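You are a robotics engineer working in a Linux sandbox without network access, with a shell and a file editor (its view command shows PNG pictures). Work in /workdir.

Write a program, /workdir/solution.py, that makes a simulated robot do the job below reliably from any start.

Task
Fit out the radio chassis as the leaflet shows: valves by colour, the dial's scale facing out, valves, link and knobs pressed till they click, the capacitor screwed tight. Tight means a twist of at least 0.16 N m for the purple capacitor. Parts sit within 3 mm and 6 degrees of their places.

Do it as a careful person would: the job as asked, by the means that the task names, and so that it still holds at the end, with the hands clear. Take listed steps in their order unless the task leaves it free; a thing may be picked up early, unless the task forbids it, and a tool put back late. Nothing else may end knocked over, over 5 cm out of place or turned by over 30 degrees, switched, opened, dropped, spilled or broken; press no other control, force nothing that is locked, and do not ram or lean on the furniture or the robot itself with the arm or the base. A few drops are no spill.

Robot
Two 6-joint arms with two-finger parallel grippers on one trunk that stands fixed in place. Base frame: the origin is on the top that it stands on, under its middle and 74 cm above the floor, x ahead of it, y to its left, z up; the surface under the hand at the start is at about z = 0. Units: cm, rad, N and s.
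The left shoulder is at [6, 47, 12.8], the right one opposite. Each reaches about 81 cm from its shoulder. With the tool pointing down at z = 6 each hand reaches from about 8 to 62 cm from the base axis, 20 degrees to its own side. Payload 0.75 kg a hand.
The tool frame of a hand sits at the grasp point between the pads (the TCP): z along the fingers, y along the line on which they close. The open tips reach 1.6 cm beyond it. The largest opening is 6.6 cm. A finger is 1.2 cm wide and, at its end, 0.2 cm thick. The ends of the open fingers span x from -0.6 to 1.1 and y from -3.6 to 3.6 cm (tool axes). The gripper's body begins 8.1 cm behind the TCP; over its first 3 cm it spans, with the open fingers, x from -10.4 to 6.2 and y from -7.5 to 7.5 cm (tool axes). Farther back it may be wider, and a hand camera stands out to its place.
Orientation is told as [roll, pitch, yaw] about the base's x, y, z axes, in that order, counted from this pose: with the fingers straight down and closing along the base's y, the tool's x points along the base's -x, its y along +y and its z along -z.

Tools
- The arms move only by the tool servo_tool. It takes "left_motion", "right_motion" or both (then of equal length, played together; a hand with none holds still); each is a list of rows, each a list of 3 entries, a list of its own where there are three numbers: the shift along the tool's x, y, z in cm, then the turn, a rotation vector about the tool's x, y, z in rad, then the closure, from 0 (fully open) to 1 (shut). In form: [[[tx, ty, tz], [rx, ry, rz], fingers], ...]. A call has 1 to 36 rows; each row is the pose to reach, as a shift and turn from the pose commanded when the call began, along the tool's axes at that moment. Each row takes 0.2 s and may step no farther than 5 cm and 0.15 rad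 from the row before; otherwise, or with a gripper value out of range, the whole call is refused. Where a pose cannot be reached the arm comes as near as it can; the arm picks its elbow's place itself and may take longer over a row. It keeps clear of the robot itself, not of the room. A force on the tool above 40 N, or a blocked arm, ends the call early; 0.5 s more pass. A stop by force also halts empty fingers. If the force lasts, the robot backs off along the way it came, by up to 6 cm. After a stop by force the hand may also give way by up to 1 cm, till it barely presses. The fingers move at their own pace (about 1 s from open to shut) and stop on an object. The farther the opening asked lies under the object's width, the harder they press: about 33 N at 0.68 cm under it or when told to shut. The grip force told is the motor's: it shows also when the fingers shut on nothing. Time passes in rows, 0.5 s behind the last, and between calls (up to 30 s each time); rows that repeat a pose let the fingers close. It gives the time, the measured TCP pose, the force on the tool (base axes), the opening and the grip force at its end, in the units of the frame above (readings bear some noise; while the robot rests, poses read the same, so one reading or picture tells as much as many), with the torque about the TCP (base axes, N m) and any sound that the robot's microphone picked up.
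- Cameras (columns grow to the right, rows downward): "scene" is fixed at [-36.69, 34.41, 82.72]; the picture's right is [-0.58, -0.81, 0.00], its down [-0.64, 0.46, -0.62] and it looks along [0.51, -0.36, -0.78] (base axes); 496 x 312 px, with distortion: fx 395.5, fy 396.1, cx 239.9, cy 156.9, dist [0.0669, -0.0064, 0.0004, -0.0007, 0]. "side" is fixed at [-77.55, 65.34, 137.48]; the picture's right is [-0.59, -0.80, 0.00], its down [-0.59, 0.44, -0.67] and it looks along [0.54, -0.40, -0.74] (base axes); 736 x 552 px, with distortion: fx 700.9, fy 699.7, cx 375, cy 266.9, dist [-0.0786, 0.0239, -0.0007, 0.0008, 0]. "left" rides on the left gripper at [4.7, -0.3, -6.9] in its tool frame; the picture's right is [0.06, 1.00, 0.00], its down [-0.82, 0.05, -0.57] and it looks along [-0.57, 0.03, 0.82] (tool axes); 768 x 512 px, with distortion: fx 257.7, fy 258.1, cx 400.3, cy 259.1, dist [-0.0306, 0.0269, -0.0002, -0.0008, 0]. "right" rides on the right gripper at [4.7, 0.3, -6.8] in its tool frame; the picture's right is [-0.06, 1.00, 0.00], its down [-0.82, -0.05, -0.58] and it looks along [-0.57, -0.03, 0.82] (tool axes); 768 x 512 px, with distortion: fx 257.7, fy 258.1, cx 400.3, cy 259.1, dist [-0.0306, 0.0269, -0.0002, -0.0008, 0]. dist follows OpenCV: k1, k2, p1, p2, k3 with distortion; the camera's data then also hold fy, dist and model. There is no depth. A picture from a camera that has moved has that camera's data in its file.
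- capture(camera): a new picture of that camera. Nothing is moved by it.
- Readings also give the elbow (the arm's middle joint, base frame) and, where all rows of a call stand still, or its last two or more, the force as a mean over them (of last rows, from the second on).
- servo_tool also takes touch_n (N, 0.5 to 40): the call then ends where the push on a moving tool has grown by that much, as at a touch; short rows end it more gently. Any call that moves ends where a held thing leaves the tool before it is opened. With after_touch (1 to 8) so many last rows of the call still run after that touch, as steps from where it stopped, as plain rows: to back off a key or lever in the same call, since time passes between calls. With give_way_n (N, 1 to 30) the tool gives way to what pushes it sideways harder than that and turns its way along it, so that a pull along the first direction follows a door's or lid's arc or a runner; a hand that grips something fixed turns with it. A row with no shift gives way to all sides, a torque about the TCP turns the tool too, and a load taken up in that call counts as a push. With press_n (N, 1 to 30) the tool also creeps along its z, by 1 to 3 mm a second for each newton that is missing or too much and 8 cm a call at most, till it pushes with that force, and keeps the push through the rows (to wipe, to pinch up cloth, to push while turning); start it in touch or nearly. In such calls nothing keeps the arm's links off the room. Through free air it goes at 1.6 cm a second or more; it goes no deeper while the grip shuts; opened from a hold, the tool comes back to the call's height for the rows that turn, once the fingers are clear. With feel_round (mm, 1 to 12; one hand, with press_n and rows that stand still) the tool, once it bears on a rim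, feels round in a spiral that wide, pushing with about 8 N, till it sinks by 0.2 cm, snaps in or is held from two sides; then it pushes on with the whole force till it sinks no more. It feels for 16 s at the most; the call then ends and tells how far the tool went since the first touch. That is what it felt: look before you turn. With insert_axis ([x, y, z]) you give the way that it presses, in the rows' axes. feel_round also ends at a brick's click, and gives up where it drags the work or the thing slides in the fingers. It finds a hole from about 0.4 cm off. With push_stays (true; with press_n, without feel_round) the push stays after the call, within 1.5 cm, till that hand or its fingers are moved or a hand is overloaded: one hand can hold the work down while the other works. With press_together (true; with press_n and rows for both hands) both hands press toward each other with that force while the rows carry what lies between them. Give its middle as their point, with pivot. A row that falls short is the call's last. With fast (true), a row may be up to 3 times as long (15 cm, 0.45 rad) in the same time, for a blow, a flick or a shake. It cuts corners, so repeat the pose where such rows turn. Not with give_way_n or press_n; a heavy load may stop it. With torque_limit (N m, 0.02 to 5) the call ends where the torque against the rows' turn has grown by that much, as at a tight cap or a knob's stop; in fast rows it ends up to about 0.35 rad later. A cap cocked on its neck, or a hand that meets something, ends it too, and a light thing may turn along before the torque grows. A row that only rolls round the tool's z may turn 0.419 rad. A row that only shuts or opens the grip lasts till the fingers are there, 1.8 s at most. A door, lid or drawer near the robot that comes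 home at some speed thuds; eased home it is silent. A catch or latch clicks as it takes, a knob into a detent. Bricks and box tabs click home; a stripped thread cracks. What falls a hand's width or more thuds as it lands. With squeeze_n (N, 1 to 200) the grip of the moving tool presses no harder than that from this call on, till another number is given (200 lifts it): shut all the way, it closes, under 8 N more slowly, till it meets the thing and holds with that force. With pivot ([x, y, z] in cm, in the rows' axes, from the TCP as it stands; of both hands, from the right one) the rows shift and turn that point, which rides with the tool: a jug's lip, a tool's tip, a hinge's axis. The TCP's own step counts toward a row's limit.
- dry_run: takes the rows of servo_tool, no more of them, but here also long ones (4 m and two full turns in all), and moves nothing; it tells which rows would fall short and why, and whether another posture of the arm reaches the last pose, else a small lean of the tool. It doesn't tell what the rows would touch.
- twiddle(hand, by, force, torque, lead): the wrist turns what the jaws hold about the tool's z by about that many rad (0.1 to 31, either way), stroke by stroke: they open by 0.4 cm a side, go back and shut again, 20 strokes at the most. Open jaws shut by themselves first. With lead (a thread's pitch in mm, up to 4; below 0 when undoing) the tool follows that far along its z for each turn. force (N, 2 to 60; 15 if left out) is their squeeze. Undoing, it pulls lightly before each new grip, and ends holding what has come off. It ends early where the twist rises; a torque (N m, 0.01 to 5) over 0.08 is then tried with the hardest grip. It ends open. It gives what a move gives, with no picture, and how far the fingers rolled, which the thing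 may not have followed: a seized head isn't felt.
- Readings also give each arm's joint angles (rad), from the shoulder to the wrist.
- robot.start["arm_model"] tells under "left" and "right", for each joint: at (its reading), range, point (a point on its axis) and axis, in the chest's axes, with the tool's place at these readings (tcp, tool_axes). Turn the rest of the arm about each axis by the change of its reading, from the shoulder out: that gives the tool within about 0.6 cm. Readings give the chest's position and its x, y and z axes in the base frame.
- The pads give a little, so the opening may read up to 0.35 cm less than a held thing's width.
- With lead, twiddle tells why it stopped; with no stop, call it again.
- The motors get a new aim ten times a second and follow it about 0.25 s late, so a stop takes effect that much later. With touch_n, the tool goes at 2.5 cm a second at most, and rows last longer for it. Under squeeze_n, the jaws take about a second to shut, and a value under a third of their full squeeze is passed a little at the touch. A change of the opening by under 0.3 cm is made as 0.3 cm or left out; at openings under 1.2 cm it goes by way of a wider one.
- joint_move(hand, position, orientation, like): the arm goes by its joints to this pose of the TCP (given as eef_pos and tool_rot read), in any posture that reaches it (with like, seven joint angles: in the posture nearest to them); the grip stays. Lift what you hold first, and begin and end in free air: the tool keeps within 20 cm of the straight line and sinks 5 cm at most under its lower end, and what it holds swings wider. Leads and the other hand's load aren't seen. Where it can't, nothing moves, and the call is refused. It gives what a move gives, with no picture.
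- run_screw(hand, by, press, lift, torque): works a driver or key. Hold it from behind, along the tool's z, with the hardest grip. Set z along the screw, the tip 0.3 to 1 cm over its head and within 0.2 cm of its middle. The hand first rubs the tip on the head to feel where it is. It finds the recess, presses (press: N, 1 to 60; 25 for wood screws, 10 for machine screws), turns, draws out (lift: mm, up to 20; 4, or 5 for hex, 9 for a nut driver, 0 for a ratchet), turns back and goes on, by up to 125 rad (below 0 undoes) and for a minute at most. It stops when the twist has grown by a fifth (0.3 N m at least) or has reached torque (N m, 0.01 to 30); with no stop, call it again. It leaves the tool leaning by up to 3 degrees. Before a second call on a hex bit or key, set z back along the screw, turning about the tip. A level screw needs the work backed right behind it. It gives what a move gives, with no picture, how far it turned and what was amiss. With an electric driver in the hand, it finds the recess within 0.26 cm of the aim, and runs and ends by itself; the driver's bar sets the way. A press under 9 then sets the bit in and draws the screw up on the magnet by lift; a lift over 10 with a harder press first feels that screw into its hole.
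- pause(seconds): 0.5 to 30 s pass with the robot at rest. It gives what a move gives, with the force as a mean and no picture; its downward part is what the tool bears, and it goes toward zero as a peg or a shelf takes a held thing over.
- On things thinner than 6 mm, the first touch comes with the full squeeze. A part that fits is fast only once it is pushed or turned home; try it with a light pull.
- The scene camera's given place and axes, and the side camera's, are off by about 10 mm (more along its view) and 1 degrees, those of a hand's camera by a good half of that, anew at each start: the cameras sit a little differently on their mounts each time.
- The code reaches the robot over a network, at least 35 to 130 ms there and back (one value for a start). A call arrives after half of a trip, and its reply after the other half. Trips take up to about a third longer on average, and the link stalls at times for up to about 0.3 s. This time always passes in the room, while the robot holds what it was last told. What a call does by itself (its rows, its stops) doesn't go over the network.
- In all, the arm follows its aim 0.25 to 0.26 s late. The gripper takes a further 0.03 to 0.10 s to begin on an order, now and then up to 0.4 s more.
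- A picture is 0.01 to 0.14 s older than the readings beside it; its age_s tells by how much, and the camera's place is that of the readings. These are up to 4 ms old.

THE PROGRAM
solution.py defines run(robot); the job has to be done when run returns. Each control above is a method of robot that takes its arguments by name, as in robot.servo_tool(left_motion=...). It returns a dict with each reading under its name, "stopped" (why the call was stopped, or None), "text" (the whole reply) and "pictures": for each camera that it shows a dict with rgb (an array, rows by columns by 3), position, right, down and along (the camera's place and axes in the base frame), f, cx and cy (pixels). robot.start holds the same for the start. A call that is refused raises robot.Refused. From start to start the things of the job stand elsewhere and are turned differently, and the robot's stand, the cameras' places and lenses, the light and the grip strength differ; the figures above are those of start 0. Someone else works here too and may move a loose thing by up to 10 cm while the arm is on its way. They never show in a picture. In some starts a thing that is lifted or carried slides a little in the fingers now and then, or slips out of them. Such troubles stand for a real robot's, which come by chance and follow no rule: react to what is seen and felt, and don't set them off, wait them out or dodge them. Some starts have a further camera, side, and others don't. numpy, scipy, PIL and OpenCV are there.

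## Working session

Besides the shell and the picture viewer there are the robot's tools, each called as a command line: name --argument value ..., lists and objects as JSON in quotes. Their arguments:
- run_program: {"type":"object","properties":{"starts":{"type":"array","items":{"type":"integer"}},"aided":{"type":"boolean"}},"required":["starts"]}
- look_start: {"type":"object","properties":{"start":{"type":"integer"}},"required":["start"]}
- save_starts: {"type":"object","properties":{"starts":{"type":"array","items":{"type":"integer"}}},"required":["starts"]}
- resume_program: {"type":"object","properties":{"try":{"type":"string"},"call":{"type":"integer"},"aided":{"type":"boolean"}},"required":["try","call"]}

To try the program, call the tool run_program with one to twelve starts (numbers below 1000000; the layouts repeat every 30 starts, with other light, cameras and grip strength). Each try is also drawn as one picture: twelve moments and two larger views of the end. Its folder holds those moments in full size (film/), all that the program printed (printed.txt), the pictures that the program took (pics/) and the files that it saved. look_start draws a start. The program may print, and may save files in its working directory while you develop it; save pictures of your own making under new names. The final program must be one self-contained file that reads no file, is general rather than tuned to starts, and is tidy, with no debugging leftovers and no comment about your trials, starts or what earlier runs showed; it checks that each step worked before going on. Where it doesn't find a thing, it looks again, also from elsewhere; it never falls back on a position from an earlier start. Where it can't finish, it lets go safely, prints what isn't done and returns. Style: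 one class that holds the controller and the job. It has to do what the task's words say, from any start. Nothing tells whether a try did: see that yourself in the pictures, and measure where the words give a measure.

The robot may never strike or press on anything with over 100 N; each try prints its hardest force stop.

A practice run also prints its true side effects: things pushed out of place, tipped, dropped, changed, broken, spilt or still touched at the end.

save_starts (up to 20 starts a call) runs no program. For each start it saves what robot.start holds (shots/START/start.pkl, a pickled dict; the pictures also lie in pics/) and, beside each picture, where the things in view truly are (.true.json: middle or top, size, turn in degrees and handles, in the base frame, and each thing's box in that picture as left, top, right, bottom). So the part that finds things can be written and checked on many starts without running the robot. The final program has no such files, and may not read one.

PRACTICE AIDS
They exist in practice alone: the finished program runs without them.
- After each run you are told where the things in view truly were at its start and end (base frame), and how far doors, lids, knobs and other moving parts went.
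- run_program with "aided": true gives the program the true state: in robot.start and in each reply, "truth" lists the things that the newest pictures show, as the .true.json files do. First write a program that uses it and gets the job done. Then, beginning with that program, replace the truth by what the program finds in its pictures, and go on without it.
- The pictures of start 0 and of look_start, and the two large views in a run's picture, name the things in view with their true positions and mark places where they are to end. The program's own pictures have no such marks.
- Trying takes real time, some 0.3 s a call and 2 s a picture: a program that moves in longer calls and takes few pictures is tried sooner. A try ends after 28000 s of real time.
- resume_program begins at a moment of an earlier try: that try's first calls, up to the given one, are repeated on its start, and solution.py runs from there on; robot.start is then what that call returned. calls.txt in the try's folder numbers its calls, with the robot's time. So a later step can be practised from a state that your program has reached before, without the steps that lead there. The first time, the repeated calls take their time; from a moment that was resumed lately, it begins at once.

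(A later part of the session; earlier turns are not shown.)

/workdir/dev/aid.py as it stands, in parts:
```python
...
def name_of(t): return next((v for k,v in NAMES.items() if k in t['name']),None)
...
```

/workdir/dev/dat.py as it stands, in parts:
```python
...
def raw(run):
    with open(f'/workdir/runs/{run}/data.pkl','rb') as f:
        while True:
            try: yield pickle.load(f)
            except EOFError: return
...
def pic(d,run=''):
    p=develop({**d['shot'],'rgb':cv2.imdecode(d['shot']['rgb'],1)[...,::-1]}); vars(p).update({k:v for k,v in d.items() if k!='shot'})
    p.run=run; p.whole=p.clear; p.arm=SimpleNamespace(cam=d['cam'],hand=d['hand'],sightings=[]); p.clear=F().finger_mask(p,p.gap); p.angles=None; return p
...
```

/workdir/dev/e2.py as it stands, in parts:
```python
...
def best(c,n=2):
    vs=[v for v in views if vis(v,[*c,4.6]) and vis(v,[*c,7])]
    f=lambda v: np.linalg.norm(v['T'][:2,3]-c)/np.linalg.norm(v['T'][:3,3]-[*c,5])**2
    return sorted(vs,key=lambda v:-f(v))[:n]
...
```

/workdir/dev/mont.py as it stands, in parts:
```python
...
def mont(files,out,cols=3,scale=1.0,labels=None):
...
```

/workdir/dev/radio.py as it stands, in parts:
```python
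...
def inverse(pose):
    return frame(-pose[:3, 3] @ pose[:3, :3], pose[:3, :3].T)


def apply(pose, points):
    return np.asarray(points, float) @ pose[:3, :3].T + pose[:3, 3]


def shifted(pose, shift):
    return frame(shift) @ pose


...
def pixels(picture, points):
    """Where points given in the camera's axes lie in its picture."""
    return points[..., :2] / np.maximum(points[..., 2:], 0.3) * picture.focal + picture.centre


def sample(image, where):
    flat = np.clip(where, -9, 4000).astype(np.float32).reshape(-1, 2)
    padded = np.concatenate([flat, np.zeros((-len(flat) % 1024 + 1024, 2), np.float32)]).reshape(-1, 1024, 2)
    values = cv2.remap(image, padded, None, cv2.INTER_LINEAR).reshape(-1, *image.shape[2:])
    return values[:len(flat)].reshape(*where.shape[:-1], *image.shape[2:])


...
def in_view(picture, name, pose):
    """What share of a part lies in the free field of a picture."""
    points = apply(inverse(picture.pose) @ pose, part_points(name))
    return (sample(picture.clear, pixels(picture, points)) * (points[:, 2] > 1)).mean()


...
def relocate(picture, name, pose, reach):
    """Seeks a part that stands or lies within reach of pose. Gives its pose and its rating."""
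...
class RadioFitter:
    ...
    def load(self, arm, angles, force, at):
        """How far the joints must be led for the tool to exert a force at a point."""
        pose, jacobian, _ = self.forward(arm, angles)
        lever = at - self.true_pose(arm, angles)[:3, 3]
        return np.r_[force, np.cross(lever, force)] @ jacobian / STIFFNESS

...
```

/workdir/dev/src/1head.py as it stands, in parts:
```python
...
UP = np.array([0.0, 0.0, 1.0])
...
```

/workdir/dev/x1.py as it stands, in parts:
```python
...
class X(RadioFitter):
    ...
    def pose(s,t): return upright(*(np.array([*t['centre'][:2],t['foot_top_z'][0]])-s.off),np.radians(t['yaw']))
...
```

run_program --starts '[0,1,2,3,5,7,9,10,13,14]' --aided true

```text
start 0: the program ran to its end; ended at 1308 s after 840 calls; force stops 0; side effects: none; picture: runs/025_start0/film.png
truly, at the start (base frame, cm): copper valve shield middle [3.0, 23.7, 3.3], turned -117.0 degrees; square coil can middle [31.8, -20.0, 2.9], turned -96.0 degrees; square coil can middle [24.5, -24.5, 2.9], turned -68.0 degrees; tuning dial plate middle [16.6, -32.8, 3.4], turned -101.0 degrees; red radio valve middle [22.4, 27.7, 4.8], turned -94.0 degrees; yellow radio valve middle [29.0, 33.4, 5.4], turned -94.0 degrees; green radio valve middle [22.9, 33.8, 4.5], turned -94.0 degrees; blue radio valve middle [28.2, 21.1, 5.2], turned -94.0 degrees; white radio valve middle [28.6, 27.2, 5.8], turned -94.0 degrees; voltage link middle [22.0, 21.5, 2.5], turned -94.0 degrees; purple capacitor middle [34.2, -30.1, 3.0], turned -115.0 degrees; radio knob middle [8.7, -22.3, 1.0], turned -96.0 degrees; radio knob middle [16.9, -20.2, 1.0], turned -98.0 degrees; radio knob middle [5.0, -30.0, 1.0], turned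 -110.0 degrees; radio chassis middle [19.0, 0.0, 4.6], turned -90.0 degrees; radio leaflet middle [49.4, 0.7, 13.3], turned -77.0 degrees
truly, at the end (base frame, cm): copper valve shield middle [19.3, 0.0, 7.7], turned -45.0 degrees; square coil can middle [25.8, 6.6, 7.1], turned -90.0 degrees; square coil can middle [25.8, 13.0, 7.1], turned 0.0 degrees; tuning dial plate middle [12.4, 7.9, 7.0], turned -90.0 degrees; red radio valve middle [19.4, 12.4, 8.4], turned -154.0 degrees; yellow radio valve middle [19.4, 6.2, 9.0], turned -168.0 degrees; green radio valve middle [19.4, 0.0, 8.1], turned -124.0 degrees; blue radio valve middle [19.4, -6.2, 8.8], turned -123.0 degrees; white radio valve middle [19.4, -12.4, 9.5], turned -109.0 degrees; voltage link middle [25.8, -5.4, 6.1], turned 146.0 degrees; purple capacitor middle [25.8, 0.4, 7.4], turned 2.0 degrees; radio knob middle [12.8, -8.2, 5.7], turned 54.0 degrees; radio knob middle [12.8, -13.4, 5.7], turned -174.0 degrees; radio knob middle [12.8, -3.0, 5.7], turned -139.0 degrees; dial block middle [16.5, -32.8, 1.0], turned -102.0 degrees; valve block middle [25.5, 27.5, 1.0], turned -94.0 degrees
The chassis is fitted out.

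start 1: the program ran to its end; ended at 1504 s after 976 calls; force stops 0; side effects: none; picture: runs/025_start1/film.png
truly, at the start (base frame, cm): copper valve shield middle [9.2, 20.4, 3.3], turned -109.0 degrees; square coil can middle [27.2, -22.3, 2.9], turned -89.0 degrees; square coil can middle [26.9, -29.5, 2.9], turned -66.0 degrees; tuning dial plate middle [17.9, -30.7, 3.4], turned -99.0 degrees; red radio valve middle [18.8, 36.2, 4.8], turned -108.0 degrees; yellow radio valve middle [26.6, 40.2, 5.4], turned -108.0 degrees; green radio valve middle [20.7, 42.1, 4.5], turned -108.0 degrees; blue radio valve middle [22.8, 28.4, 5.2], turned -108.0 degrees; white radio valve middle [24.7, 34.3, 5.8], turned -108.0 degrees; voltage link middle [16.9, 30.3, 2.5], turned -108.0 degrees; purple capacitor middle [34.1, -35.6, 3.0], turned -63.0 degrees; radio knob middle [9.0, -20.9, 1.0], turned -86.0 degrees; radio knob middle [10.5, -26.6, 1.0], turned -128.0 degrees; radio knob middle [1.1, -33.6, 1.0], turned -63.0 degrees; radio leaflet middle [45.2, -8.5, 13.3], turned -85.0 degrees; radio chassis middle [19.0, 0.0, 4.6], turned -90.0 degrees
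truly, at the end (base frame, cm): copper valve shield middle [19.4, 0.0, 7.7], turned 175.0 degrees; square coil can middle [25.8, 6.6, 7.1], turned -90.0 degrees; square coil can middle [25.8, 13.0, 7.1], turned 0.0 degrees; tuning dial plate middle [12.4, 8.1, 7.0], turned -90.0 degrees; red radio valve middle [19.4, 12.4, 8.5], turned -168.0 degrees; yellow radio valve middle [19.4, 6.2, 9.0], turned -168.0 degrees; green radio valve middle [19.4, 0.0, 8.2], turned 148.0 degrees; blue radio valve middle [19.4, -6.2, 8.8], turned -138.0 degrees; white radio valve middle [19.4, -12.4, 9.5], turned -123.0 degrees; voltage link middle [25.8, -5.4, 6.1], turned 147.0 degrees; purple capacitor middle [25.8, 0.4, 7.4], turned 87.0 degrees; radio knob middle [12.8, -13.4, 5.7], turned -107.0 degrees; radio knob middle [12.8, -3.0, 5.7], turned 158.0 degrees; radio knob middle [12.8, -8.2, 5.7], turned 58.0 degrees; valve block middle [21.7, 35.2, 1.0], turned -108.0 degrees; dial block middle [17.9, -30.7, 1.0], turned -99.0 degrees
The chassis is fitted out.

start 2: the program ran to its end; ended at 1553 s after 1078 calls; force stops 0; side effects: none; picture: runs/025_start2/film.png
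truly, at the start (base frame, cm): copper valve shield middle [10.2, 20.5, 3.3], turned -109.0 degrees; square coil can middle [29.6, -20.3, 2.9], turned -70.0 degrees; square coil can middle [25.7, -28.1, 2.9], turned -83.0 degrees; tuning dial plate middle [19.1, -27.0, 3.4], turned -90.0 degrees; red radio valve middle [21.4, 33.3, 4.8], turned -98.0 degrees; yellow radio valve middle [28.5, 38.5, 5.4], turned -98.0 degrees; green radio valve middle [22.4, 39.4, 4.5], turned -98.0 degrees; blue radio valve middle [26.7, 26.2, 5.2], turned -98.0 degrees; white radio valve middle [27.6, 32.4, 5.8], turned -98.0 degrees; voltage link middle [20.5, 27.2, 2.5], turned -98.0 degrees; purple capacitor middle [24.1, -37.5, 3.0], turned -94.0 degrees; radio knob middle [2.2, -23.8, 1.0], turned -113.0 degrees; radio knob middle [11.2, -30.0, 1.0], turned -55.0 degrees; radio knob middle [11.7, -23.9, 1.0], turned -94.0 degrees; radio leaflet middle [48.9, -5.8, 13.3], turned -104.0 degrees; radio chassis middle [19.0, 0.0, 4.6], turned -90.0 degrees
truly, at the end (base frame, cm): copper valve shield middle [19.5, 0.0, 7.7], turned 47.0 degrees; square coil can middle [25.8, 6.6, 7.1], turned -90.0 degrees; square coil can middle [25.8, 13.0, 7.1], turned 0.0 degrees; tuning dial plate middle [12.4, 7.9, 7.0], turned -90.0 degrees; red radio valve middle [19.4, 12.4, 8.5], turned -158.0 degrees; yellow radio valve middle [19.4, 6.2, 9.0], turned -173.0 degrees; green radio valve middle [19.4, 0.0, 8.2], turned -128.0 degrees; blue radio valve middle [19.4, -6.1, 8.9], turned -128.0 degrees; white radio valve middle [19.4, -12.4, 9.4], turned -113.0 degrees; voltage link middle [25.8, -5.4, 6.1], turned 161.0 degrees; purple capacitor middle [25.8, 0.4, 7.4], turned 10.0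 degrees; radio knob middle [12.8, -13.4, 5.7], turned 5.0 degrees; radio knob middle [12.8, -3.0, 5.7], turned -65.0 degrees; radio knob middle [12.8, -8.2, 5.7], turned 41.0 degrees; valve block middle [24.5, 32.8, 1.0], turned -99.0 degrees; dial block middle [19.1, -27.0, 1.0], turned -90.0 degrees
The chassis is fitted out.

start 3: the program ran to its end; ended at 2082 s after 943 calls; force stops 0; side effects: none; picture: runs/025_start3/film.png
truly, at the start (base frame, cm): copper valve shield middle [4.9, 31.6, 3.3], turned -80.0 degrees; square coil can middle [27.4, -10.4, 2.9], turned -67.0 degrees; square coil can middle [26.1, -18.3, 2.9], turned -101.0 degrees; tuning dial plate middle [16.1, -22.6, 3.4], turned -103.0 degrees; red radio valve middle [25.0, 44.7, 4.8], turned -111.0 degrees; yellow radio valve middle [33.0, 48.3, 5.4], turned -111.0 degrees; green radio valve middle [27.2, 50.5, 4.5], turned -111.0 degrees; blue radio valve middle [28.5, 36.7, 5.2], turned -111.0 degrees; white radio valve middle [30.7, 42.5, 5.8], turned -111.0 degrees; voltage link middle [22.7, 39.0, 2.5], turned -111.0 degrees; purple capacitor middle [37.4, -26.7, 3.0], turned -61.0 degrees; radio knob middle [7.6, -14.4, 1.0], turned -102.0 degrees; radio knob middle [15.9, -11.1, 1.0], turned -80.0 degrees; radio knob middle [8.8, -27.7, 1.0], turned -104.0 degrees; radio leaflet middle [45.8, 0.1, 13.3], turned -79.0 degrees; radio chassis middle [19.0, 10.0, 4.6], turned -90.0 degrees
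truly, at the end (base frame, cm): copper valve shield middle [3.0, 32.3, 1.8], turned -173.0 degrees; square coil can middle [25.7, 23.0, 7.1], turned -90.0 degrees; square coil can middle [25.8, 16.7, 7.1], turned 0.0 degrees; tuning dial plate middle [12.4, 18.0, 7.0], turned -89.0 degrees; red radio valve middle [19.4, 22.4, 8.5], turned 159.0 degrees; yellow radio valve middle [19.4, 16.2, 9.1], turned -171.0 degrees; green radio valve middle [19.4, 10.0, 8.1], turned 129.0 degrees; blue radio valve middle [19.4, 3.8, 8.8], turned -171.0 degrees; white radio valve middle [19.4, -2.4, 9.4], turned -171.0 degrees; voltage link middle [25.8, 4.6, 6.1], turned 144.0 degrees; purple capacitor middle [25.8, 10.4, 7.4], turned -138.0 degrees; radio knob middle [12.8, 7.0, 5.7], turned -132.0 degrees; radio knob middle [12.8, 1.8, 5.7], turned -140.0 degrees; radio knob middle [12.8, -3.4, 5.7], turned 62.0 degrees; valve block middle [27.8, 43.6, 1.0], turned -111.0 degrees; dial block middle [16.1, -22.6, 1.0], turned -103.0 degrees
The chassis is fitted out.

start 5: the program ran to its end; ended at 1489 s after 892 calls; force stops 0; side effects: none; picture: runs/025_start5/film.png
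truly, at the start (base frame, cm): copper valve shield middle [7.1, 22.5, 3.3], turned -93.0 degrees; square coil can middle [26.8, -22.9, 2.9], turned -115.0 degrees; square coil can middle [24.0, -36.0, 2.9], turned -82.0 degrees; tuning dial plate middle [17.9, -30.0, 3.4], turned -88.0 degrees; red radio valve middle [24.6, 36.4, 4.8], turned -124.0 degrees; yellow radio valve middle [33.2, 38.1, 5.4], turned -124.0 degrees; green radio valve middle [28.1, 41.6, 4.5], turned -124.0 degrees; blue radio valve middle [26.3, 27.8, 5.2], turned -124.0 degrees; white radio valve middle [29.8, 32.9, 5.8], turned -124.0 degrees; voltage link middle [21.2, 31.3, 2.5], turned -124.0 degrees; purple capacitor middle [35.4, -39.0, 3.0], turned -74.0 degrees; radio knob middle [7.0, -23.4, 1.0], turned -72.0 degrees; radio knob middle [2.3, -17.3, 1.0], turned -106.0 degrees; radio knob middle [7.4, -30.6, 1.0], turned -78.0 degrees; valve block middle [27.2, 34.7, 1.0], turned -124.0 degrees; radio loudspeaker middle [53.0, 48.0, 3.4], turned -75.0 degrees
truly, at the end (base frame, cm): copper valve shield middle [19.3, 0.0, 7.7], turned -121.0 degrees; square coil can middle [25.8, 13.0, 7.1], turned -90.0 degrees; square coil can middle [25.8, 6.6, 7.1], turned -90.0 degrees; tuning dial plate middle [12.4, 7.9, 7.0], turned -90.0 degrees; red radio valve middle [19.4, 12.4, 8.4], turned 176.0 degrees; yellow radio valve middle [19.4, 6.2, 9.1], turned -168.0 degrees; green radio valve middle [19.4, 0.0, 8.1], turned 132.0 degrees; blue radio valve middle [19.4, -6.2, 8.8], turned -157.0 degrees; white radio valve middle [19.3, -12.4, 9.5], turned 0.0 degrees; voltage link middle [25.8, -5.4, 6.1], turned 146.0 degrees; purple capacitor middle [25.8, 0.4, 7.4], turned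 -48.0 degrees; radio knob middle [12.8, -13.4, 5.7], turned 118.0 degrees; radio knob middle [12.8, -8.2, 5.7], turned 59.0 degrees; radio knob middle [12.8, -3.0, 5.7], turned -99.0 degrees; valve block middle [27.2, 34.7, 1.0], turned -124.0 degrees; dial block middle [17.9, -30.0, 1.0], turned -87.0 degrees
The chassis is fitted out.

start 7: the program ran to its end; ended at 1372 s after 907 calls; force stops 0; side effects: none; picture: runs/025_start7/film.png
truly, at the start (base frame, cm): copper valve shield middle [11.1, 20.7, 3.3], turned -104.0 degrees; square coil can middle [33.0, -14.4, 2.9], turned -88.0 degrees; square coil can middle [26.2, -33.2, 2.9], turned -122.0 degrees; tuning dial plate middle [17.7, -28.3, 3.4], turned -99.0 degrees; red radio valve middle [18.2, 30.8, 4.8], turned -87.0 degrees; yellow radio valve middle [24.1, 37.3, 5.4], turned -87.0 degrees; green radio valve middle [17.9, 36.9, 4.5], turned -87.0 degrees; blue radio valve middle [24.7, 24.9, 5.2], turned -87.0 degrees; white radio valve middle [24.4, 31.1, 5.8], turned -87.0 degrees; voltage link middle [18.5, 24.6, 2.5], turned -87.0 degrees; purple capacitor middle [36.8, -28.2, 3.0], turned -86.0 degrees; radio knob middle [-1.0, -14.9, 1.0], turned -61.0 degrees; radio knob middle [5.2, -20.4, 1.0], turned -117.0 degrees; radio knob middle [9.7, -32.7, 1.0], turned -104.0 degrees; radio chassis middle [19.0, 0.0, 4.6], turned -90.0 degrees; radio leaflet middle [46.7, 6.5, 13.3], turned -88.0 degrees
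truly, at the end (base frame, cm): copper valve shield middle [19.4, 0.0, 7.7], turned -116.0 degrees; square coil can middle [25.8, 13.0, 7.1], turned -1.0 degrees; square coil can middle [25.8, 6.6, 7.1], turned -90.0 degrees; tuning dial plate middle [12.4, 7.9, 7.0], turned -90.0 degrees; red radio valve middle [19.4, 12.3, 8.5], turned -147.0 degrees; yellow radio valve middle [19.4, 6.2, 9.0], turned -73.0 degrees; green radio valve middle [19.4, 0.0, 8.2], turned -103.0 degrees; blue radio valve middle [19.4, -6.2, 8.8], turned -118.0 degrees; white radio valve middle [19.4, -12.4, 9.4], turned -102.0 degrees; voltage link middle [25.8, -5.5, 6.1], turned 153.0 degrees; purple capacitor middle [25.8, 0.3, 7.4], turned -45.0 degrees; radio knob middle [12.8, -13.4, 5.7], turned -121.0 degrees; radio knob middle [12.8, -3.0, 5.7], turned -119.0 degrees; radio knob middle [12.8, -8.2, 5.7], turned 46.0 degrees; valve block middle [21.3, 30.9, 1.0], turned -87.0 degrees; dial block middle [17.8, -28.3, 1.0], turned -99.0 degrees
The chassis is fitted out.

start 9: the program ran to its end; ended at 1528 s after 907 calls; force stops 0; side effects: none; picture: runs/025_start9/film.png
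truly, at the start (base frame, cm): copper valve shield middle [4.8, 22.4, 3.3], turned -106.0 degrees; square coil can middle [30.3, -22.3, 2.9], turned -114.0 degrees; square coil can middle [27.8, -35.2, 2.9], turned -88.0 degrees; tuning dial plate middle [19.5, -28.2, 3.4], turned -109.0 degrees; red radio valve middle [17.8, 30.0, 4.8], turned -91.0 degrees; yellow radio valve middle [24.1, 36.1, 5.4], turned -91.0 degrees; green radio valve middle [17.9, 36.2, 4.5], turned -91.0 degrees; blue radio valve middle [23.9, 23.7, 5.2], turned -91.0 degrees; white radio valve middle [24.0, 29.9, 5.8], turned -91.0 degrees; voltage link middle [17.7, 23.8, 2.5], turned -91.0 degrees; purple capacitor middle [35.3, -37.9, 3.0], turned -127.0 degrees; radio knob middle [5.2, -17.8, 1.0], turned -115.0 degrees; radio knob middle [6.6, -26.1, 1.0], turned -61.0 degrees; radio knob middle [20.3, -40.3, 1.0], turned -67.0 degrees; radio leaflet middle [42.0, 7.6, 13.3], turned -84.0 degrees; radio chassis middle [19.0, 0.0, 4.6], turned -90.0 degrees
truly, at the end (base frame, cm): copper valve shield middle [19.4, 0.0, 7.7], turned -15.0 degrees; square coil can middle [25.8, 13.0, 7.1], turned -90.0 degrees; square coil can middle [25.8, 6.6, 7.1], turned 0.0 degrees; tuning dial plate middle [12.4, 7.9, 7.0], turned -90.0 degrees; red radio valve middle [19.4, 12.4, 8.4], turned -166.0 degrees; yellow radio valve middle [19.4, 6.2, 9.0], turned -166.0 degrees; green radio valve middle [19.4, 0.0, 8.1], turned -121.0 degrees; blue radio valve middle [19.4, -6.2, 8.9], turned -105.0 degrees; white radio valve middle [19.4, -12.3, 9.5], turned -105.0 degrees; voltage link middle [25.8, -5.4, 6.1], turned 149.0 degrees; purple capacitor middle [25.8, 0.4, 7.4], turned -78.0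 degrees; radio knob middle [12.8, -13.4, 5.7], turned -99.0 degrees; radio knob middle [12.8, -3.0, 5.7], turned -95.0 degrees; radio knob middle [12.8, -8.2, 5.7], turned 144.0 degrees; valve block middle [20.9, 29.9, 1.0], turned -91.0 degrees; dial block middle [19.5, -28.2, 1.0], turned -109.0 degrees
The chassis is fitted out.

start 10: the program ran to its end; ended at 1993 s after 980 calls; force stops 0; side effects: none; picture: runs/025_start10/film.png
truly, at the start (base frame, cm): copper valve shield middle [5.0, 15.4, 3.3], turned -109.0 degrees; square coil can middle [26.9, -25.2, 2.9], turned -100.0 degrees; square coil can middle [37.6, -30.8, 2.9], turned -59.0 degrees; tuning dial plate middle [16.7, -26.4, 3.4], turned -83.0 degrees; red radio valve middle [24.2, 31.6, 4.8], turned -86.0 degrees; yellow radio valve middle [29.9, 38.3, 5.4], turned -86.0 degrees; green radio valve middle [23.7, 37.8, 4.5], turned -86.0 degrees; blue radio valve middle [30.8, 25.9, 5.2], turned -86.0 degrees; white radio valve middle [30.4, 32.1, 5.8], turned -86.0 degrees; voltage link middle [24.6, 25.5, 2.5], turned -86.0 degrees; purple capacitor middle [36.2, -36.6, 3.0], turned -90.0 degrees; radio knob middle [-0.2, -19.7, 1.0], turned -111.0 degrees; radio knob middle [5.5, -30.4, 1.0], turned -63.0 degrees; radio knob middle [-1.2, -28.9, 1.0], turned -110.0 degrees; radio chassis middle [19.0, 0.0, 4.6], turned -90.0 degrees; radio leaflet middle [49.4, -2.9, 13.3], turned -91.0 degrees
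truly, at the end (base frame, cm): copper valve shield middle [19.4, 0.0, 7.7], turned 16.0 degrees; square coil can middle [20.9, -19.5, 1.6], turned 173.0 degrees; square coil can middle [25.8, 13.0, 7.1], turned 90.0 degrees; tuning dial plate middle [12.4, 8.0, 7.0], turned -90.0 degrees; red radio valve middle [19.4, 12.4, 8.5], turned -156.0 degrees; yellow radio valve middle [19.4, 6.2, 9.0], turned -41.0 degrees; green radio valve middle [19.4, 0.0, 8.1], turned -116.0 degrees; blue radio valve middle [19.4, -6.1, 8.9], turned -117.0 degrees; white radio valve middle [19.4, -12.4, 9.4], turned -116.0 degrees; voltage link middle [25.8, -5.4, 6.1], turned 155.0 degrees; purple capacitor middle [25.8, 0.4, 7.4], turned 12.0 degrees; radio knob middle [12.8, -8.2, 5.7], turned -6.0 degrees; radio knob middle [12.8, -13.4, 5.7], turned 73.0 degrees; radio knob middle [12.8, -3.0, 5.7], turned -170.0 degrees; valve block middle [27.3, 31.9, 1.0], turned -86.0 degrees; dial block middle [16.5, -26.4, 1.0], turned -84.0 degrees
The chassis is fitted out.

start 13: the program ran to its end; ended at 1319 s after 829 calls; force stops 0; side effects: none; picture: runs/025_start13/film.png
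truly, at the start (base frame, cm): copper valve shield middle [11.7, 28.0, 3.3], turned -126.0 degrees; square coil can middle [27.2, -24.0, 2.9], turned -86.0 degrees; square coil can middle [29.2, -32.2, 2.9], turned -113.0 degrees; tuning dial plate middle [19.2, -25.4, 3.4], turned -80.0 degrees; red radio valve middle [20.3, 28.6, 4.8], turned -93.0 degrees; yellow radio valve middle [26.8, 34.5, 5.4], turned -93.0 degrees; green radio valve middle [20.6, 34.8, 4.5], turned -93.0 degrees; blue radio valve middle [26.2, 22.1, 5.2], turned -93.0 degrees; white radio valve middle [26.5, 28.3, 5.8], turned -93.0 degrees; voltage link middle [20.0, 22.4, 2.5], turned -93.0 degrees; purple capacitor middle [38.9, -39.1, 3.0], turned -85.0 degrees; radio knob middle [1.6, -16.0, 1.0], turned -74.0 degrees; radio knob middle [8.1, -27.2, 1.0], turned -115.0 degrees; radio knob middle [14.5, -36.9, 1.0], turned -106.0 degrees; radio chassis middle [19.0, 0.0, 4.6], turned -90.0 degrees; radio leaflet middle [47.0, -6.8, 13.3], turned -77.0 degrees
truly, at the end (base frame, cm): copper valve shield middle [19.4, 0.1, 7.7], turned 35.0 degrees; square coil can middle [25.8, 6.6, 7.1], turned 0.0 degrees; square coil can middle [25.8, 13.1, 7.1], turned -90.0 degrees; tuning dial plate middle [12.4, 8.0, 7.0], turned -90.0 degrees; red radio valve middle [19.4, 12.4, 8.5], turned -170.0 degrees; yellow radio valve middle [19.4, 6.2, 9.0], turned -167.0 degrees; green radio valve middle [19.4, 0.0, 8.2], turned -123.0 degrees; blue radio valve middle [19.4, -6.2, 8.8], turned -120.0 degrees; white radio valve middle [19.4, -12.4, 9.5], turned -108.0 degrees; voltage link middle [25.8, -5.4, 6.1], turned 136.0 degrees; purple capacitor middle [25.8, 0.4, 7.4], turned 153.0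 degrees; radio knob middle [12.8, -3.0, 5.7], turned -119.0 degrees; radio knob middle [12.8, -13.4, 5.7], turned 102.0 degrees; radio knob middle [12.8, -8.2, 5.7], turned 71.0 degrees; valve block middle [23.4, 28.4, 1.0], turned -93.0 degrees; dial block middle [19.2, -25.4, 1.0], turned -80.0 degrees
The chassis is fitted out.

start 14: the program ran to its end; ended at 159 s after 60 calls; force stops 0; side effects: none; picture: runs/025_start14/film.png
truly, at the start (base frame, cm): copper valve shield middle [11.0, 22.4, 3.3], turned -75.0 degrees; square coil can middle [25.3, -20.3, 2.9], turned -110.0 degrees; square coil can middle [26.8, -27.9, 2.9], turned -99.0 degrees; tuning dial plate middle [17.5, -30.9, 3.4], turned -82.0 degrees; red radio valve middle [22.4, 29.3, 4.8], turned -80.0 degrees; yellow radio valve middle [27.5, 36.4, 5.4], turned -80.0 degrees; green radio valve middle [21.4, 35.4, 4.5], turned -80.0 degrees; blue radio valve middle [29.6, 24.2, 5.2], turned -80.0 degrees; white radio valve middle [28.6, 30.3, 5.8], turned -80.0 degrees; voltage link middle [23.5, 23.2, 2.5], turned -80.0 degrees; purple capacitor middle [38.6, -35.7, 3.0], turned -78.0 degrees; radio knob middle [7.6, -21.3, 1.0], turned -55.0 degrees; radio knob middle [2.0, -19.5, 1.0], turned -128.0 degrees; radio knob middle [2.9, -31.8, 1.0], turned -88.0 degrees; radio chassis middle [19.0, 0.0, 4.6], turned -90.0 degrees; radio leaflet middle [46.5, 0.8, 13.3], turned -83.0 degrees
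truly, at the end (base frame, cm): copper valve shield middle [11.0, 22.4, 3.3], turned -75.0 degrees; square coil can middle [25.3, -20.3, 2.9], turned -110.0 degrees; square coil can middle [26.8, -27.9, 2.9], turned -99.0 degrees; tuning dial plate middle [17.5, -30.9, 3.4], turned -82.0 degrees; red radio valve middle [22.4, 29.3, 4.8], turned -80.0 degrees; yellow radio valve middle [27.5, 36.4, 5.4], turned -80.0 degrees; green radio valve middle [21.4, 35.4, 4.5], turned -80.0 degrees; blue radio valve middle [29.6, 24.2, 5.2], turned -80.0 degrees; white radio valve middle [28.6, 30.3, 5.8], turned -80.0 degrees; voltage link middle [23.5, 23.2, 2.5], turned -80.0 degrees; purple capacitor middle [38.4, -41.4, 1.6], turned -3.0 degrees; radio knob middle [7.6, -21.3, 1.0], turned -55.0 degrees; radio knob middle [2.0, -19.5, 1.0], turned -128.0 degrees; radio knob middle [2.9, -31.8, 1.0], turned -88.0 degrees; dial block middle [17.5, -30.9, 1.0], turned -82.0 degrees; valve block middle [25.5, 29.8, 1.0], turned -80.0 degrees
Stopped: the way is out of reach. Not fitted: can, can, capacitor, link, yellow, green, red, white, blue, shield, dial, knob, knob, knob.
```

```bash
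cd /workdir; cp /tmp/solution_023.py solution.py; for s in 0 1 2 3 5 7 9 10 13 14; do echo "== $s"; grep -E "laid|EXAMINED|TROUBLE|FAILED|LOOK|STOP|relay|PLAN (can|cap|shi|knob).*lean -?(0\.[89]|1\.)" runs/025_start$s/say.txt | cut -c1-150; done
```

```text
== 0
   laid capacitor [ 13.2  -40.49   1.6 ] top -30.0
   laid shield [-16.64  28.98   1.9 ] top -79.0
PLAN can relay right lean -0.00 yaw 21/90 cost 2.7 from [  5.58 -24.54   0.  ] call 111 t 232 cpu 1.8/43
LOOK capacitor 0 Lost('no capacitor is in sight')
   EXAMINED capacitor kept top -31.0
PLAN capacitor relay right lean 0.80 yaw -31/-60 cost 6.8 from [ 12.79 -41.16   1.6 ] call 231 t 384 cpu 3.6/77
   STOP 313 stopped in row 19 (right hand): the torque grew by the amount asked; the commanded pose is now the measured one
LOOK shield 0 Lost('no shield is in sight')
   EXAMINED shield flipped top 102.0
PLAN shield relay left lean -1.57 yaw -78/-0 cost 22.3 from [-15.52  22.58   1.9 ] call 564 t 952 cpu 3.2/131
PLAN shield relay left lean -1.30 yaw -0/-0 cost 21.7 from [-2.7 29.   1.9] call 610 t 989 cpu 4.7/137
PLAN shield relay left lean 0.80 yaw 180/-150 cost 7.8 from [-2.7 22.   1.9] call 639 t 1027 cpu 2.0/140
== 1
   laid capacitor [ 15.15 -37.19   1.6 ] top -121.0
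   laid shield [-13.55  26.18   1.9 ] top -138.0
   laid knob [-11.28 -23.79   1.45] top 168.0
PLAN can relay right lean -0.00 yaw 24/90 cost 2.6 from [  7.81 -29.53   0.  ] call 163 t 262 cpu 1.7/46
LOOK capacitor 0 Lost('no capacitor is in sight')
   EXAMINED capacitor kept top -121.0
   EXAMINED knob kept top 165.0
PLAN capacitor relay right lean -0.80 yaw 59/120 cost 7.3 from [ 15.46 -37.46   1.6 ] call 298 t 475 cpu 2.3/107
   STOP 387 stopped in row 18 (right hand): the torque grew by the amount asked; the commanded pose is now the measured one
LOOK shield 0 Lost('no shield is in sight')
   EXAMINED shield flipped top 40.0
PLAN shield relay left lean -1.30 yaw -140/-120 cost 21.7 from [-18.86  22.36   1.9 ] call 682 t 1067 cpu 6.0/223
PLAN shield relay left lean 1.10 yaw 60/180 cost 7.5 from [ 8.35 19.14  1.9 ] call 716 t 1113 cpu 3.6/228
PLAN knob relay right lean 0.80 yaw 165/120 cost 8.8 from [-11.14 -24.28   1.45] call 894 t 1383 cpu 4.2/249
== 2
   laid capacitor [  1.13 -36.88   1.6 ] top -17.0
   laid shield [-2.81 21.12  1.9 ] top 151.0
   laid knob [-15.94 -28.27   1.45] top 93.0
PLAN can relay right lean -0.00 yaw 9/90 cost 2.7 from [  6.64 -28.3    0.  ] call 153 t 266 cpu 1.8/42
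LOOK capacitor 0 Lost('no capacitor is in sight')
   EXAMINED capacitor kept top -18.0
   EXAMINED knob flipped top 95.0
PLAN capacitor relay right lean -1.57 yaw 162/120 cost 15.2 from [  1.1  -36.88   1.6 ] call 323 t 493 cpu 6.2/95
PLAN capacitor relay right lean -0.80 yaw 120/120 cost 7.0 from [  8.5 -33.4   1.6] call 358 t 565 cpu 2.1/98
   STOP 442 stopped in row 16 (right hand): the torque grew by the amount asked; the commanded pose is now the measured one
LOOK shield 0 Lost('no shield is in sight')
   EXAMINED shield kept top 151.0
PLAN shield relay left lean 0.95 yaw 151/-150 cost 7.9 from [-2.93 21.06  1.9 ] call 713 t 1100 cpu 2.7/194
PLAN knob relay right lean 0.80 yaw 95/120 cost 8.5 from [-16.06 -28.4    1.45] call 955 t 1376 cpu 4.5/217
TROUBLE 959 Lost('the knob is not where it was') gap 4.29 off pick [0.12 0.04 5.1 ] joints [1.7  0.22 2.07 0.01 1.62 0.1 ] lead [0.25 0.86 0.87 0.35 0
LOOK knob 0 Lost('the knob is not where it was')
   EXAMINED knob kept top -19.0
PLAN knob right lean 1.10 yaw -19/45 cost 10.3 from [-10.54 -27.37   1.45] call 977 t 1435 cpu 4.6/230
TROUBLE 1037 Trouble('the way is out of reach') gap 2.75 off pick [ 1.85 14.36  5.86] joints [ 1.94  0.28  2.64 -1.97  1.34  3.02] lead [ 0.15 -0.2  -
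   STOP 1041 stopped in row 6 (right hand): the force on the tool changed by as much as was asked; the commanded pose now lies on the row's line, as f
LOOK knob 1 Trouble('the way is out of reach')
PLAN knob right lean 1.10 yaw -18/15 cost 10.8 from [-10.59 -27.07   1.55] call 1045 t 1508 cpu 4.9/237
== 3
   laid can [  7.95 -26.47   1.55] top -88.0
   laid capacitor [ 19.28 -37.57   1.6 ] top 115.0
   laid shield [-16.43  25.4    1.9 ] top -83.0
   laid knob [-15.04 -42.29   1.45] top 163.0
PLAN can relay right lean -0.00 yaw 116/90 cost 2.4 from [  8.39 -20.32   0.  ] call 155 t 282 cpu 0.8/39
LOOK can 0 Lost('no can is in sight')
   EXAMINED can kept top -88.0
   EXAMINED capacitor kept top 116.0
   EXAMINED knob flipped top 163.0
PLAN can right lean 0.80 yaw -88/90 cost 9.6 from [  7.69 -26.38   1.55] call 245 t 438 cpu 2.1/85
PLAN capacitor relay right lean 0.80 yaw 116/45 cost 6.6 from [ 19.75 -37.54   1.6 ] call 293 t 523 cpu 5.0/91
   STOP 385 stopped in row 19 (left hand): the torque grew by the amount asked; the commanded pose is now the measured one
LOOK shield 0 Lost('no shield is in sight')
LOOK shield 1 Lost('no shield is in sight')
LOOK shield 2 Lost('no shield is in sight')
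   EXAMINED shield kept top 97.0
LOOK shield 3 Lost('no hand can bring the shield to its place')
LOOK shield 4 Lost('no shield is in sight')
LOOK shield 5 Lost('no shield is in sight')
   EXAMINED shield kept top 97.0
LOOK shield 6 Lost('no hand can bring the shield to its place')
LOOK shield 7 Lost('no shield is in sight')
LOOK shield 8 Lost('no shield is in sight')
   EXAMINED shield kept top 98.0
LOOK shield 9 Lost('no hand can bring the shield to its place')
   EXAMINED shield kept top 97.0
FAILED shield no hand can bring the shield to its place
PLAN knob relay right lean 0.80 yaw 163/135 cost 8.8 from [-14.89 -42.17   1.45] call 887 t 1999 cpu 4.6/762
== 5
   laid can [ 12.73 -40.1    1.55] top -139.0
   laid capacitor [ 16.15 -38.93   1.6 ] top -52.0
   laid shield [-16.57  22.78   1.9 ] top -7.0
   laid knob [ -7.26 -21.27   1.45] top 168.0
PLAN can relay right lean -0.00 yaw 65/90 cost 2.7 from [  7.76 -22.99   0.  ] call 176 t 300 cpu 0.9/42
LOOK can 0 Lost('no can is in sight')
   EXAMINED can kept top -139.0
   EXAMINED capacitor kept top -52.0
   EXAMINED knob kept top 171.0
PLAN can relay right lean -0.92 yaw 41/-0 cost 9.5 from [ 11.98 -39.93   1.55] call 259 t 478 cpu 1.6/104
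PLAN capacitor relay right lean 1.10 yaw -52/165 cost 6.8 from [ 16.08 -39.     1.6 ] call 317 t 596 cpu 2.1/108
   STOP 404 stopped in row 18 (right hand): the torque grew by the amount asked; the commanded pose is now the measured one
LOOK shield 0 Lost('no shield is in sight')
   EXAMINED shield flipped top 174.0
PLAN shield relay left lean -0.80 yaw -6/-0 cost 7.4 from [-10.16  21.76   1.9 ] call 648 t 1153 cpu 4.2/194
PLAN knob relay right lean 0.80 yaw 171/165 cost 9.9 from [ -7.19 -21.15   1.45] call 833 t 1400 cpu 4.7/216
== 7
TROUBLE 138 Lost('the knob is not where it was') gap 4.25 off pick [0.18 0.02 5.1 ] joints [ 2.09  0.11  2.23 -0.71  1.35  2.44] lead [ 0.25  0.87 -0.
   laid can [  8.57 -28.09   1.55] top -109.0
   laid capacitor [ 15.54 -33.07   1.6 ] top 35.0
   laid shield [-13.61  27.58   1.9 ] top -133.0
PLAN can relay right lean 0.15 yaw 1/90 cost 6.0 from [ 14.   -14.38   0.  ] call 151 t 259 cpu 1.1/42
LOOK can 0 Lost('no can is in sight')
   EXAMINED can kept top -109.0
   EXAMINED capacitor kept top 36.0
PLAN can relay right lean -0.80 yaw 71/-0 cost 8.0 from [  8.46 -28.21   1.55] call 230 t 407 cpu 1.7/107
PLAN capacitor relay right lean 0.80 yaw 36/165 cost 6.6 from [ 16.01 -33.79   1.6 ] call 299 t 527 cpu 1.9/111
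   STOP 389 stopped in row 20 (right hand): the torque grew by the amount asked; the commanded pose is now the measured one
LOOK shield 0 Lost('no shield is in sight')
   EXAMINED shield flipped top -134.0
PLAN shield relay left lean 0.80 yaw -134/-0 cost 7.3 from [-13.41  27.43   1.9 ] call 652 t 1070 cpu 1.1/184
== 9
   laid can [ 10.87 -36.48   1.55] top -95.0
   laid capacitor [ 15.17 -43.01   1.6 ] top 20.0
   laid shield [-12.9   18.09   1.9 ] top -160.0
   laid knob [-15.02 -15.24   1.45] top 169.0
PLAN can relay right lean -0.00 yaw 63/90 cost 2.6 from [ 11.18 -22.41   0.  ] call 192 t 327 cpu 0.8/44
LOOK can 0 Lost('no can is in sight')
   EXAMINED can flipped top -95.0
   EXAMINED capacitor flipped top 19.0
   EXAMINED knob kept top 170.0
PLAN can relay right lean -0.80 yaw 85/-0 cost 7.7 from [ 10.8  -36.58   1.55] call 289 t 518 cpu 1.7/105
PLAN capacitor relay right lean 0.80 yaw 19/180 cost 6.5 from [ 15.8  -42.94   1.6 ] call 363 t 650 cpu 1.8/109
   STOP 462 stopped in row 20 (right hand): the torque grew by the amount asked; the commanded pose is now the measured one
LOOK shield 0 Lost('no shield is in sight')
   EXAMINED shield flipped top -163.0
PLAN shield left lean -0.80 yaw 17/-0 cost 19.3 from [-12.95  17.41   1.9 ] call 697 t 1215 cpu 0.6/193
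PLAN knob relay right lean 0.80 yaw 170/165 cost 8.7 from [-15.11 -15.41   1.45] call 847 t 1423 cpu 4.7/214
== 10
   STOP 60 stopped in row 5 (right hand): the held thing left the tool; the commanded pose is now the measured one
TROUBLE 60 Trouble('stopped in row 5 (right hand): the held thing left the tool; the commanded pose is now the measured one') gap 0.0 off pick [ 0.53 
   laid capacitor [ 12.55 -35.81   1.6 ] top -130.0
   laid shield [-10.61  18.4    1.9 ] top 147.0
PLAN can relay right lean -0.00 yaw -58/90 cost 2.8 from [ 18.2  -31.16   0.  ] call 138 t 241 cpu 0.9/42
LOOK can 0 Lost('no can is in sight')
   EXAMINED can flipped top 83.0
   EXAMINED capacitor kept top -130.0
LOOK can 1 Lost('no hand can bring the can to its place')
   EXAMINED can flipped top 81.0
LOOK can 2 Lost('no hand can bring the can to its place')
   EXAMINED can flipped top 83.0
LOOK can 3 Lost('no hand can bring the can to its place')
   EXAMINED can flipped top 84.0
LOOK can 4 Lost('no hand can bring the can to its place')
   EXAMINED can flipped top 84.0
LOOK can 5 Lost('no hand can bring the can to its place')
   EXAMINED can flipped top 84.0
LOOK can 6 Lost('no hand can bring the can to its place')
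   EXAMINED can flipped top 83.0
LOOK can 7 Lost('no hand can bring the can to its place')
   EXAMINED can flipped top 83.0
LOOK can 8 Lost('no hand can bring the can to its place')
   EXAMINED can flipped top 83.0
LOOK can 9 Lost('no hand can bring the can to its place')
   EXAMINED can flipped top 83.0
FAILED can no hand can bring the can to its place
PLAN capacitor relay right lean -0.80 yaw 50/-15 cost 7.5 from [ 12.4  -36.17   1.6 ] call 349 t 1094 cpu 3.0/586
   STOP 441 stopped in row 16 (left hand): the torque grew by the amount asked; the commanded pose is now the measured one
LOOK shield 0 Lost('no shield is in sight')
   EXAMINED shield kept top 143.0
PLAN shield relay left lean 0.95 yaw 143/-150 cost 7.8 from [-10.76  18.02   1.9 ] call 696 t 1659 cpu 2.5/678
   STOP 841 stopped in row 8 (right hand): the held thing left the tool; the commanded pose is now the measured one
TROUBLE 841 Trouble('stopped in row 8 (right hand): the held thing left the tool; the commanded pose is now the measured one') gap 0.0 off pick [2.62 
LOOK knob 0 Trouble('stopped in row 8 (right hand): the held thing left the tool; the commanded pose is now the measured one')
== 13
   laid capacitor [ 16.74 -35.28   1.6 ] top -133.0
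   laid shield [-4.94 32.8   1.9 ] top -146.0
   laid knob [ -8.37 -22.68   1.45] top 172.0
PLAN can relay right lean -0.00 yaw 68/90 cost 2.7 from [ 10.36 -32.19   0.  ] call 142 t 255 cpu 1.8/43
LOOK capacitor 0 Lost('no capacitor is in sight')
   EXAMINED capacitor kept top -133.0
   EXAMINED knob flipped top 173.0
PLAN capacitor relay right lean 0.80 yaw -133/30 cost 7.4 from [ 16.83 -35.47   1.6 ] call 259 t 452 cpu 2.9/93
   STOP 350 stopped in row 17 (left hand): the torque grew by the amount asked; the commanded pose is now the measured one
LOOK shield 0 Lost('no shield is in sight')
   EXAMINED shield kept top -146.0
PLAN shield relay left lean 0.80 yaw -146/-150 cost 7.3 from [-4.87 34.    1.9 ] call 587 t 998 cpu 2.1/161
PLAN knob relay right lean 0.80 yaw 173/165 cost 8.8 from [ -8.5  -22.66   1.45] call 772 t 1234 cpu 5.4/184
== 14
   STOP 57 stopped in row 3 (right hand): the held thing left the tool; the commanded pose is now the measured one
TROUBLE 57 Trouble('stopped in row 3 (right hand): the held thing left the tool; the commanded pose is now the measured one') gap 0.0 off pick [0.01 0
```

```bash
cd /workdir; tail -14 runs/025_start14/say.txt | cut -c1-330
```

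```text
   found link [ 4.31 22.95  0.9 ] true-est [0.19 0.25 0.  ] tilt 0
   found red [ 3.21 29.24  0.9 ] true-est [0.19 0.06 0.  ] tilt 0
   found yellow [ 8.31 36.42  0.9 ] true-est [ 0.19 -0.02  0.  ] tilt 0
   found green [ 2.19 35.36  0.9 ] true-est [0.21 0.04 0.  ] tilt 0
   found blue [10.42 24.15  0.9 ] true-est [0.18 0.05 0.  ] tilt 0
   found white [ 9.45 30.55  0.9 ] true-est [ 0.15 -0.25  0.  ] tilt 0
STOCK missing [] ['leaflet', 'dial block', 'valve block'] cpu 29.3
cannot lay can
LAY capacitor right 1.1 [ 18.58 -36.49   1.6 ] top 101.0
   look 49 1.2 0.48 shift [-0.    0.02  0.14] true-est [ 0.11  0.23 -0.14] tilt 0
   look 54 0.45 0.39 shift [-0.06  0.02 -0.02] true-est [ 0.17  0.22 -0.11] tilt 0
   STOP 57 stopped in row 3 (right hand): the held thing left the tool; the commanded pose is now the measured one
TROUBLE 57 Trouble('stopped in row 3 (right hand): the held thing left the tool; the commanded pose is now the measured one') gap 0.0 off pick [0.01 0.01 5.09] joints [ 0.16  0.7   1.32  0.36  2.16 -2.61] lead [-0.    1.28  0.7  -0.    0.15 -0.  ] force [-0.2, 0.5, -2.5]
END t 158.8 calls 60 cpu 37.541264915 fitted 0
```

```bash
cd /workdir/dev; cat > le5.py <<'EOF'
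from dat import *
ims=[]; acc=[]
for run in sorted(r.split('/')[-1] for g in ('022','024') for r in glob.glob(f'/workdir/runs/{g}*')):
    laid=[p for n,p in pickle.load(open(f'/workdir/runs/{run}/laid.pkl','rb')) if n=='shield']
    if not laid: continue
    P=[pic(d) for d in raw(run) if d['tag'] in('survey','end') and d['n']>50 and d['hand']=='left']; best=None
    for p in P:
        T=[t for t in p.truth if name_of(t)=='shield' and t['tilt']>45]
        if not T or p.tag=='end' and p.name!='shield': continue
        g=shifted(laid[0],(np.array(T[0]['centre'])-(19,p.y0,0)-apply(laid[0],3.3*UP))*(1,1,0)); e=p.pose[:3,3]-apply(g,3.3*UP)
        if in_view(p,'shield',g)>.95:
            m=np.linalg.norm(e)+30*abs(g[:3,2]@e/np.linalg.norm(e))
            if best is None or m<best[0]: best=m,p,g
    if not best: continue
    _,p,g=best; a,_=relocate(p,'shield',g,1.2); side=np.cross(UP,a[:3,2]); e=p.pose[:3,3]-a[:3,3]; t0=np.arctan2(e@side,e[2])
    t=t0+np.linspace(-1,1,70); z=np.arange(7.6,-1,-.025)
    X=a[:3,3]+z[:,None,None]*a[:3,2]+1.87*(np.cos(t)[:,None]*UP+np.sin(t)[:,None]*side)
    o=sample(p.rgb,pixels(p,apply(inverse(p.pose),X))); acc.append(o); o=np.ascontiguousarray((255*(np.clip(o,0,255)/255)**.7).astype(np.uint8)[...,::-1])
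    for k in range(8): o[int((7.6-k)/.025),:6]=(0,255,0)
    ims.append(o)
mont(ims,'/workdir/v/lv.png',len(ims),1.5)
EOF
python le5.py; grep -B5 "EXAMINED shield" ../runs/025_start{0,1,2,5,7,9,10,13}/say.txt | grep -E " end |EXAM" | cut -c9-110
```

```text
025_start0/say.txt-      end 557 0.26 true-est mid [ 0.11  0.08 -0.09] top -79 est tilt 90 true yaw -1
025_start0/say.txt-      end 557 0.34 true-est mid [ 0.11  0.1  -0.09] top 102 est tilt 90 true yaw -1
025_start0/say.txt-      end 560 0.48 true-est mid [ 0.13  0.16 -0.21] top -78 est tilt 90 true yaw -1
025_start0/say.txt-      end 560 0.46 true-est mid [ 0.12  0.13 -0.26] top 101 est tilt 90 true yaw -1
025_start0/say.txt:   EXAMINED shield flipped top 102.0
025_start1/say.txt-      end 659 0.34 true-est mid [ 0.42  0.21 -0.04] top -138 est tilt 90 true yaw 1
025_start1/say.txt-      end 659 0.34 true-est mid [ 0.43  0.25 -0.04] top 42 est tilt 90 true yaw 132
025_start1/say.txt-      end 662 0.41 true-est mid [ 0.03  0.26 -0.15] top -138 est tilt 90 true yaw 1
025_start1/say.txt-      end 662 0.42 true-est mid [ 0.05  0.25 -0.07] top 41 est tilt 90 true yaw 132
025_start1/say.txt:   EXAMINED shield flipped top 40.0
025_start2/say.txt-      end 707 0.47 true-est mid [ 0.18  0.03 -0.19] top 150 est tilt 90 true yaw 60
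025_start2/say.txt-      end 707 0.43 true-est mid [ 0.1   0.06 -0.12] top -30 est tilt 90 true yaw 60
025_start2/say.txt-      end 710 0.46 true-est mid [-0.04 -0.01  0.06] top 150 est tilt 90 true yaw 60
025_start2/say.txt-      end 710 0.41 true-est mid [-0.15  0.03 -0.02] top -29 est tilt 90 true yaw 60
025_start2/say.txt:   EXAMINED shield kept top 151.0
025_start5/say.txt-      end 643 0.46 true-est mid [-0.14 -0.28 -0.2 ] top -7 est tilt 90 true yaw -97
025_start5/say.txt-      end 643 0.51 true-est mid [-0.1  -0.28 -0.16] top 173 est tilt 90 true yaw -9
025_start5/say.txt-      end 646 0.33 true-est mid [-0.28 -0.33 -0.18] top -7 est tilt 90 true yaw -97
025_start5/say.txt-      end 646 0.36 true-est mid [-0.21 -0.32 -0.23] top 173 est tilt 90 true yaw -9
025_start5/say.txt:   EXAMINED shield flipped top 174.0
025_start7/say.txt-      end 647 0.34 true-est mid [ 0.06  0.04 -0.1 ] top 46 est tilt 90 true yaw 137
025_start7/say.txt-      end 647 0.41 true-est mid [ 0.03  0.01 -0.08] top -133 est tilt 90 true yaw 1
025_start7/say.txt-      end 650 0.41 true-est mid [ 0.14 -0.03 -0.05] top 46 est tilt 90 true yaw 137
025_start7/say.txt-      end 650 0.38 true-est mid [ 0.06 -0.11 -0.  ] top -134 est tilt 90 true yaw 1
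025_start7/say.txt:   EXAMINED shield flipped top -134.0
025_start9/say.txt-      end 689 0.45 true-est mid [-0.16  0.17 -0.11] top 20 est tilt 90 true yaw -70
025_start9/say.txt-      end 689 0.48 true-est mid [-0.11  0.19 -0.09] top -160 est tilt 90 true yaw -
025_start9/say.txt-      end 692 0.40 true-est mid [ 0.19  0.23 -0.12] top 20 est tilt 90 true yaw -70
025_start9/say.txt-      end 692 0.41 true-est mid [ 0.28  0.27 -0.18] top -161 est tilt 90 true yaw -
025_start9/say.txt:   EXAMINED shield flipped top -163.0
025_start10/say.txt-      end 690 0.38 true-est mid [ 0.17  0.26 -0.2 ] top 146 est tilt 90 true yaw 5
025_start10/say.txt-      end 690 0.39 true-est mid [ 0.19  0.26 -0.14] top -33 est tilt 90 true yaw 5
025_start10/say.txt-      end 693 0.42 true-est mid [-0.26  0.3  -0.17] top 146 est tilt 90 true yaw 5
025_start10/say.txt-      end 693 0.38 true-est mid [-0.43  0.45 -0.1 ] top -33 est tilt 90 true yaw 5
025_start10/say.txt:   EXAMINED shield kept top 143.0
025_start13/say.txt-      end 582 0.41 true-est mid [ 0.18  0.1  -0.18] top -147 est tilt 90 true yaw 
025_start13/say.txt-      end 582 0.40 true-est mid [ 0.17  0.09 -0.16] top 34 est tilt 90 true yaw 12
025_start13/say.txt-      end 585 0.45 true-est mid [ 0.06 -0.15 -0.21] top -146 est tilt 90 true yaw 
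025_start13/say.txt-      end 585 0.42 true-est mid [ 0.1  -0.14 -0.16] top 33 est tilt 90 true yaw 12
025_start13/say.txt:   EXAMINED shield kept top -146.0
```

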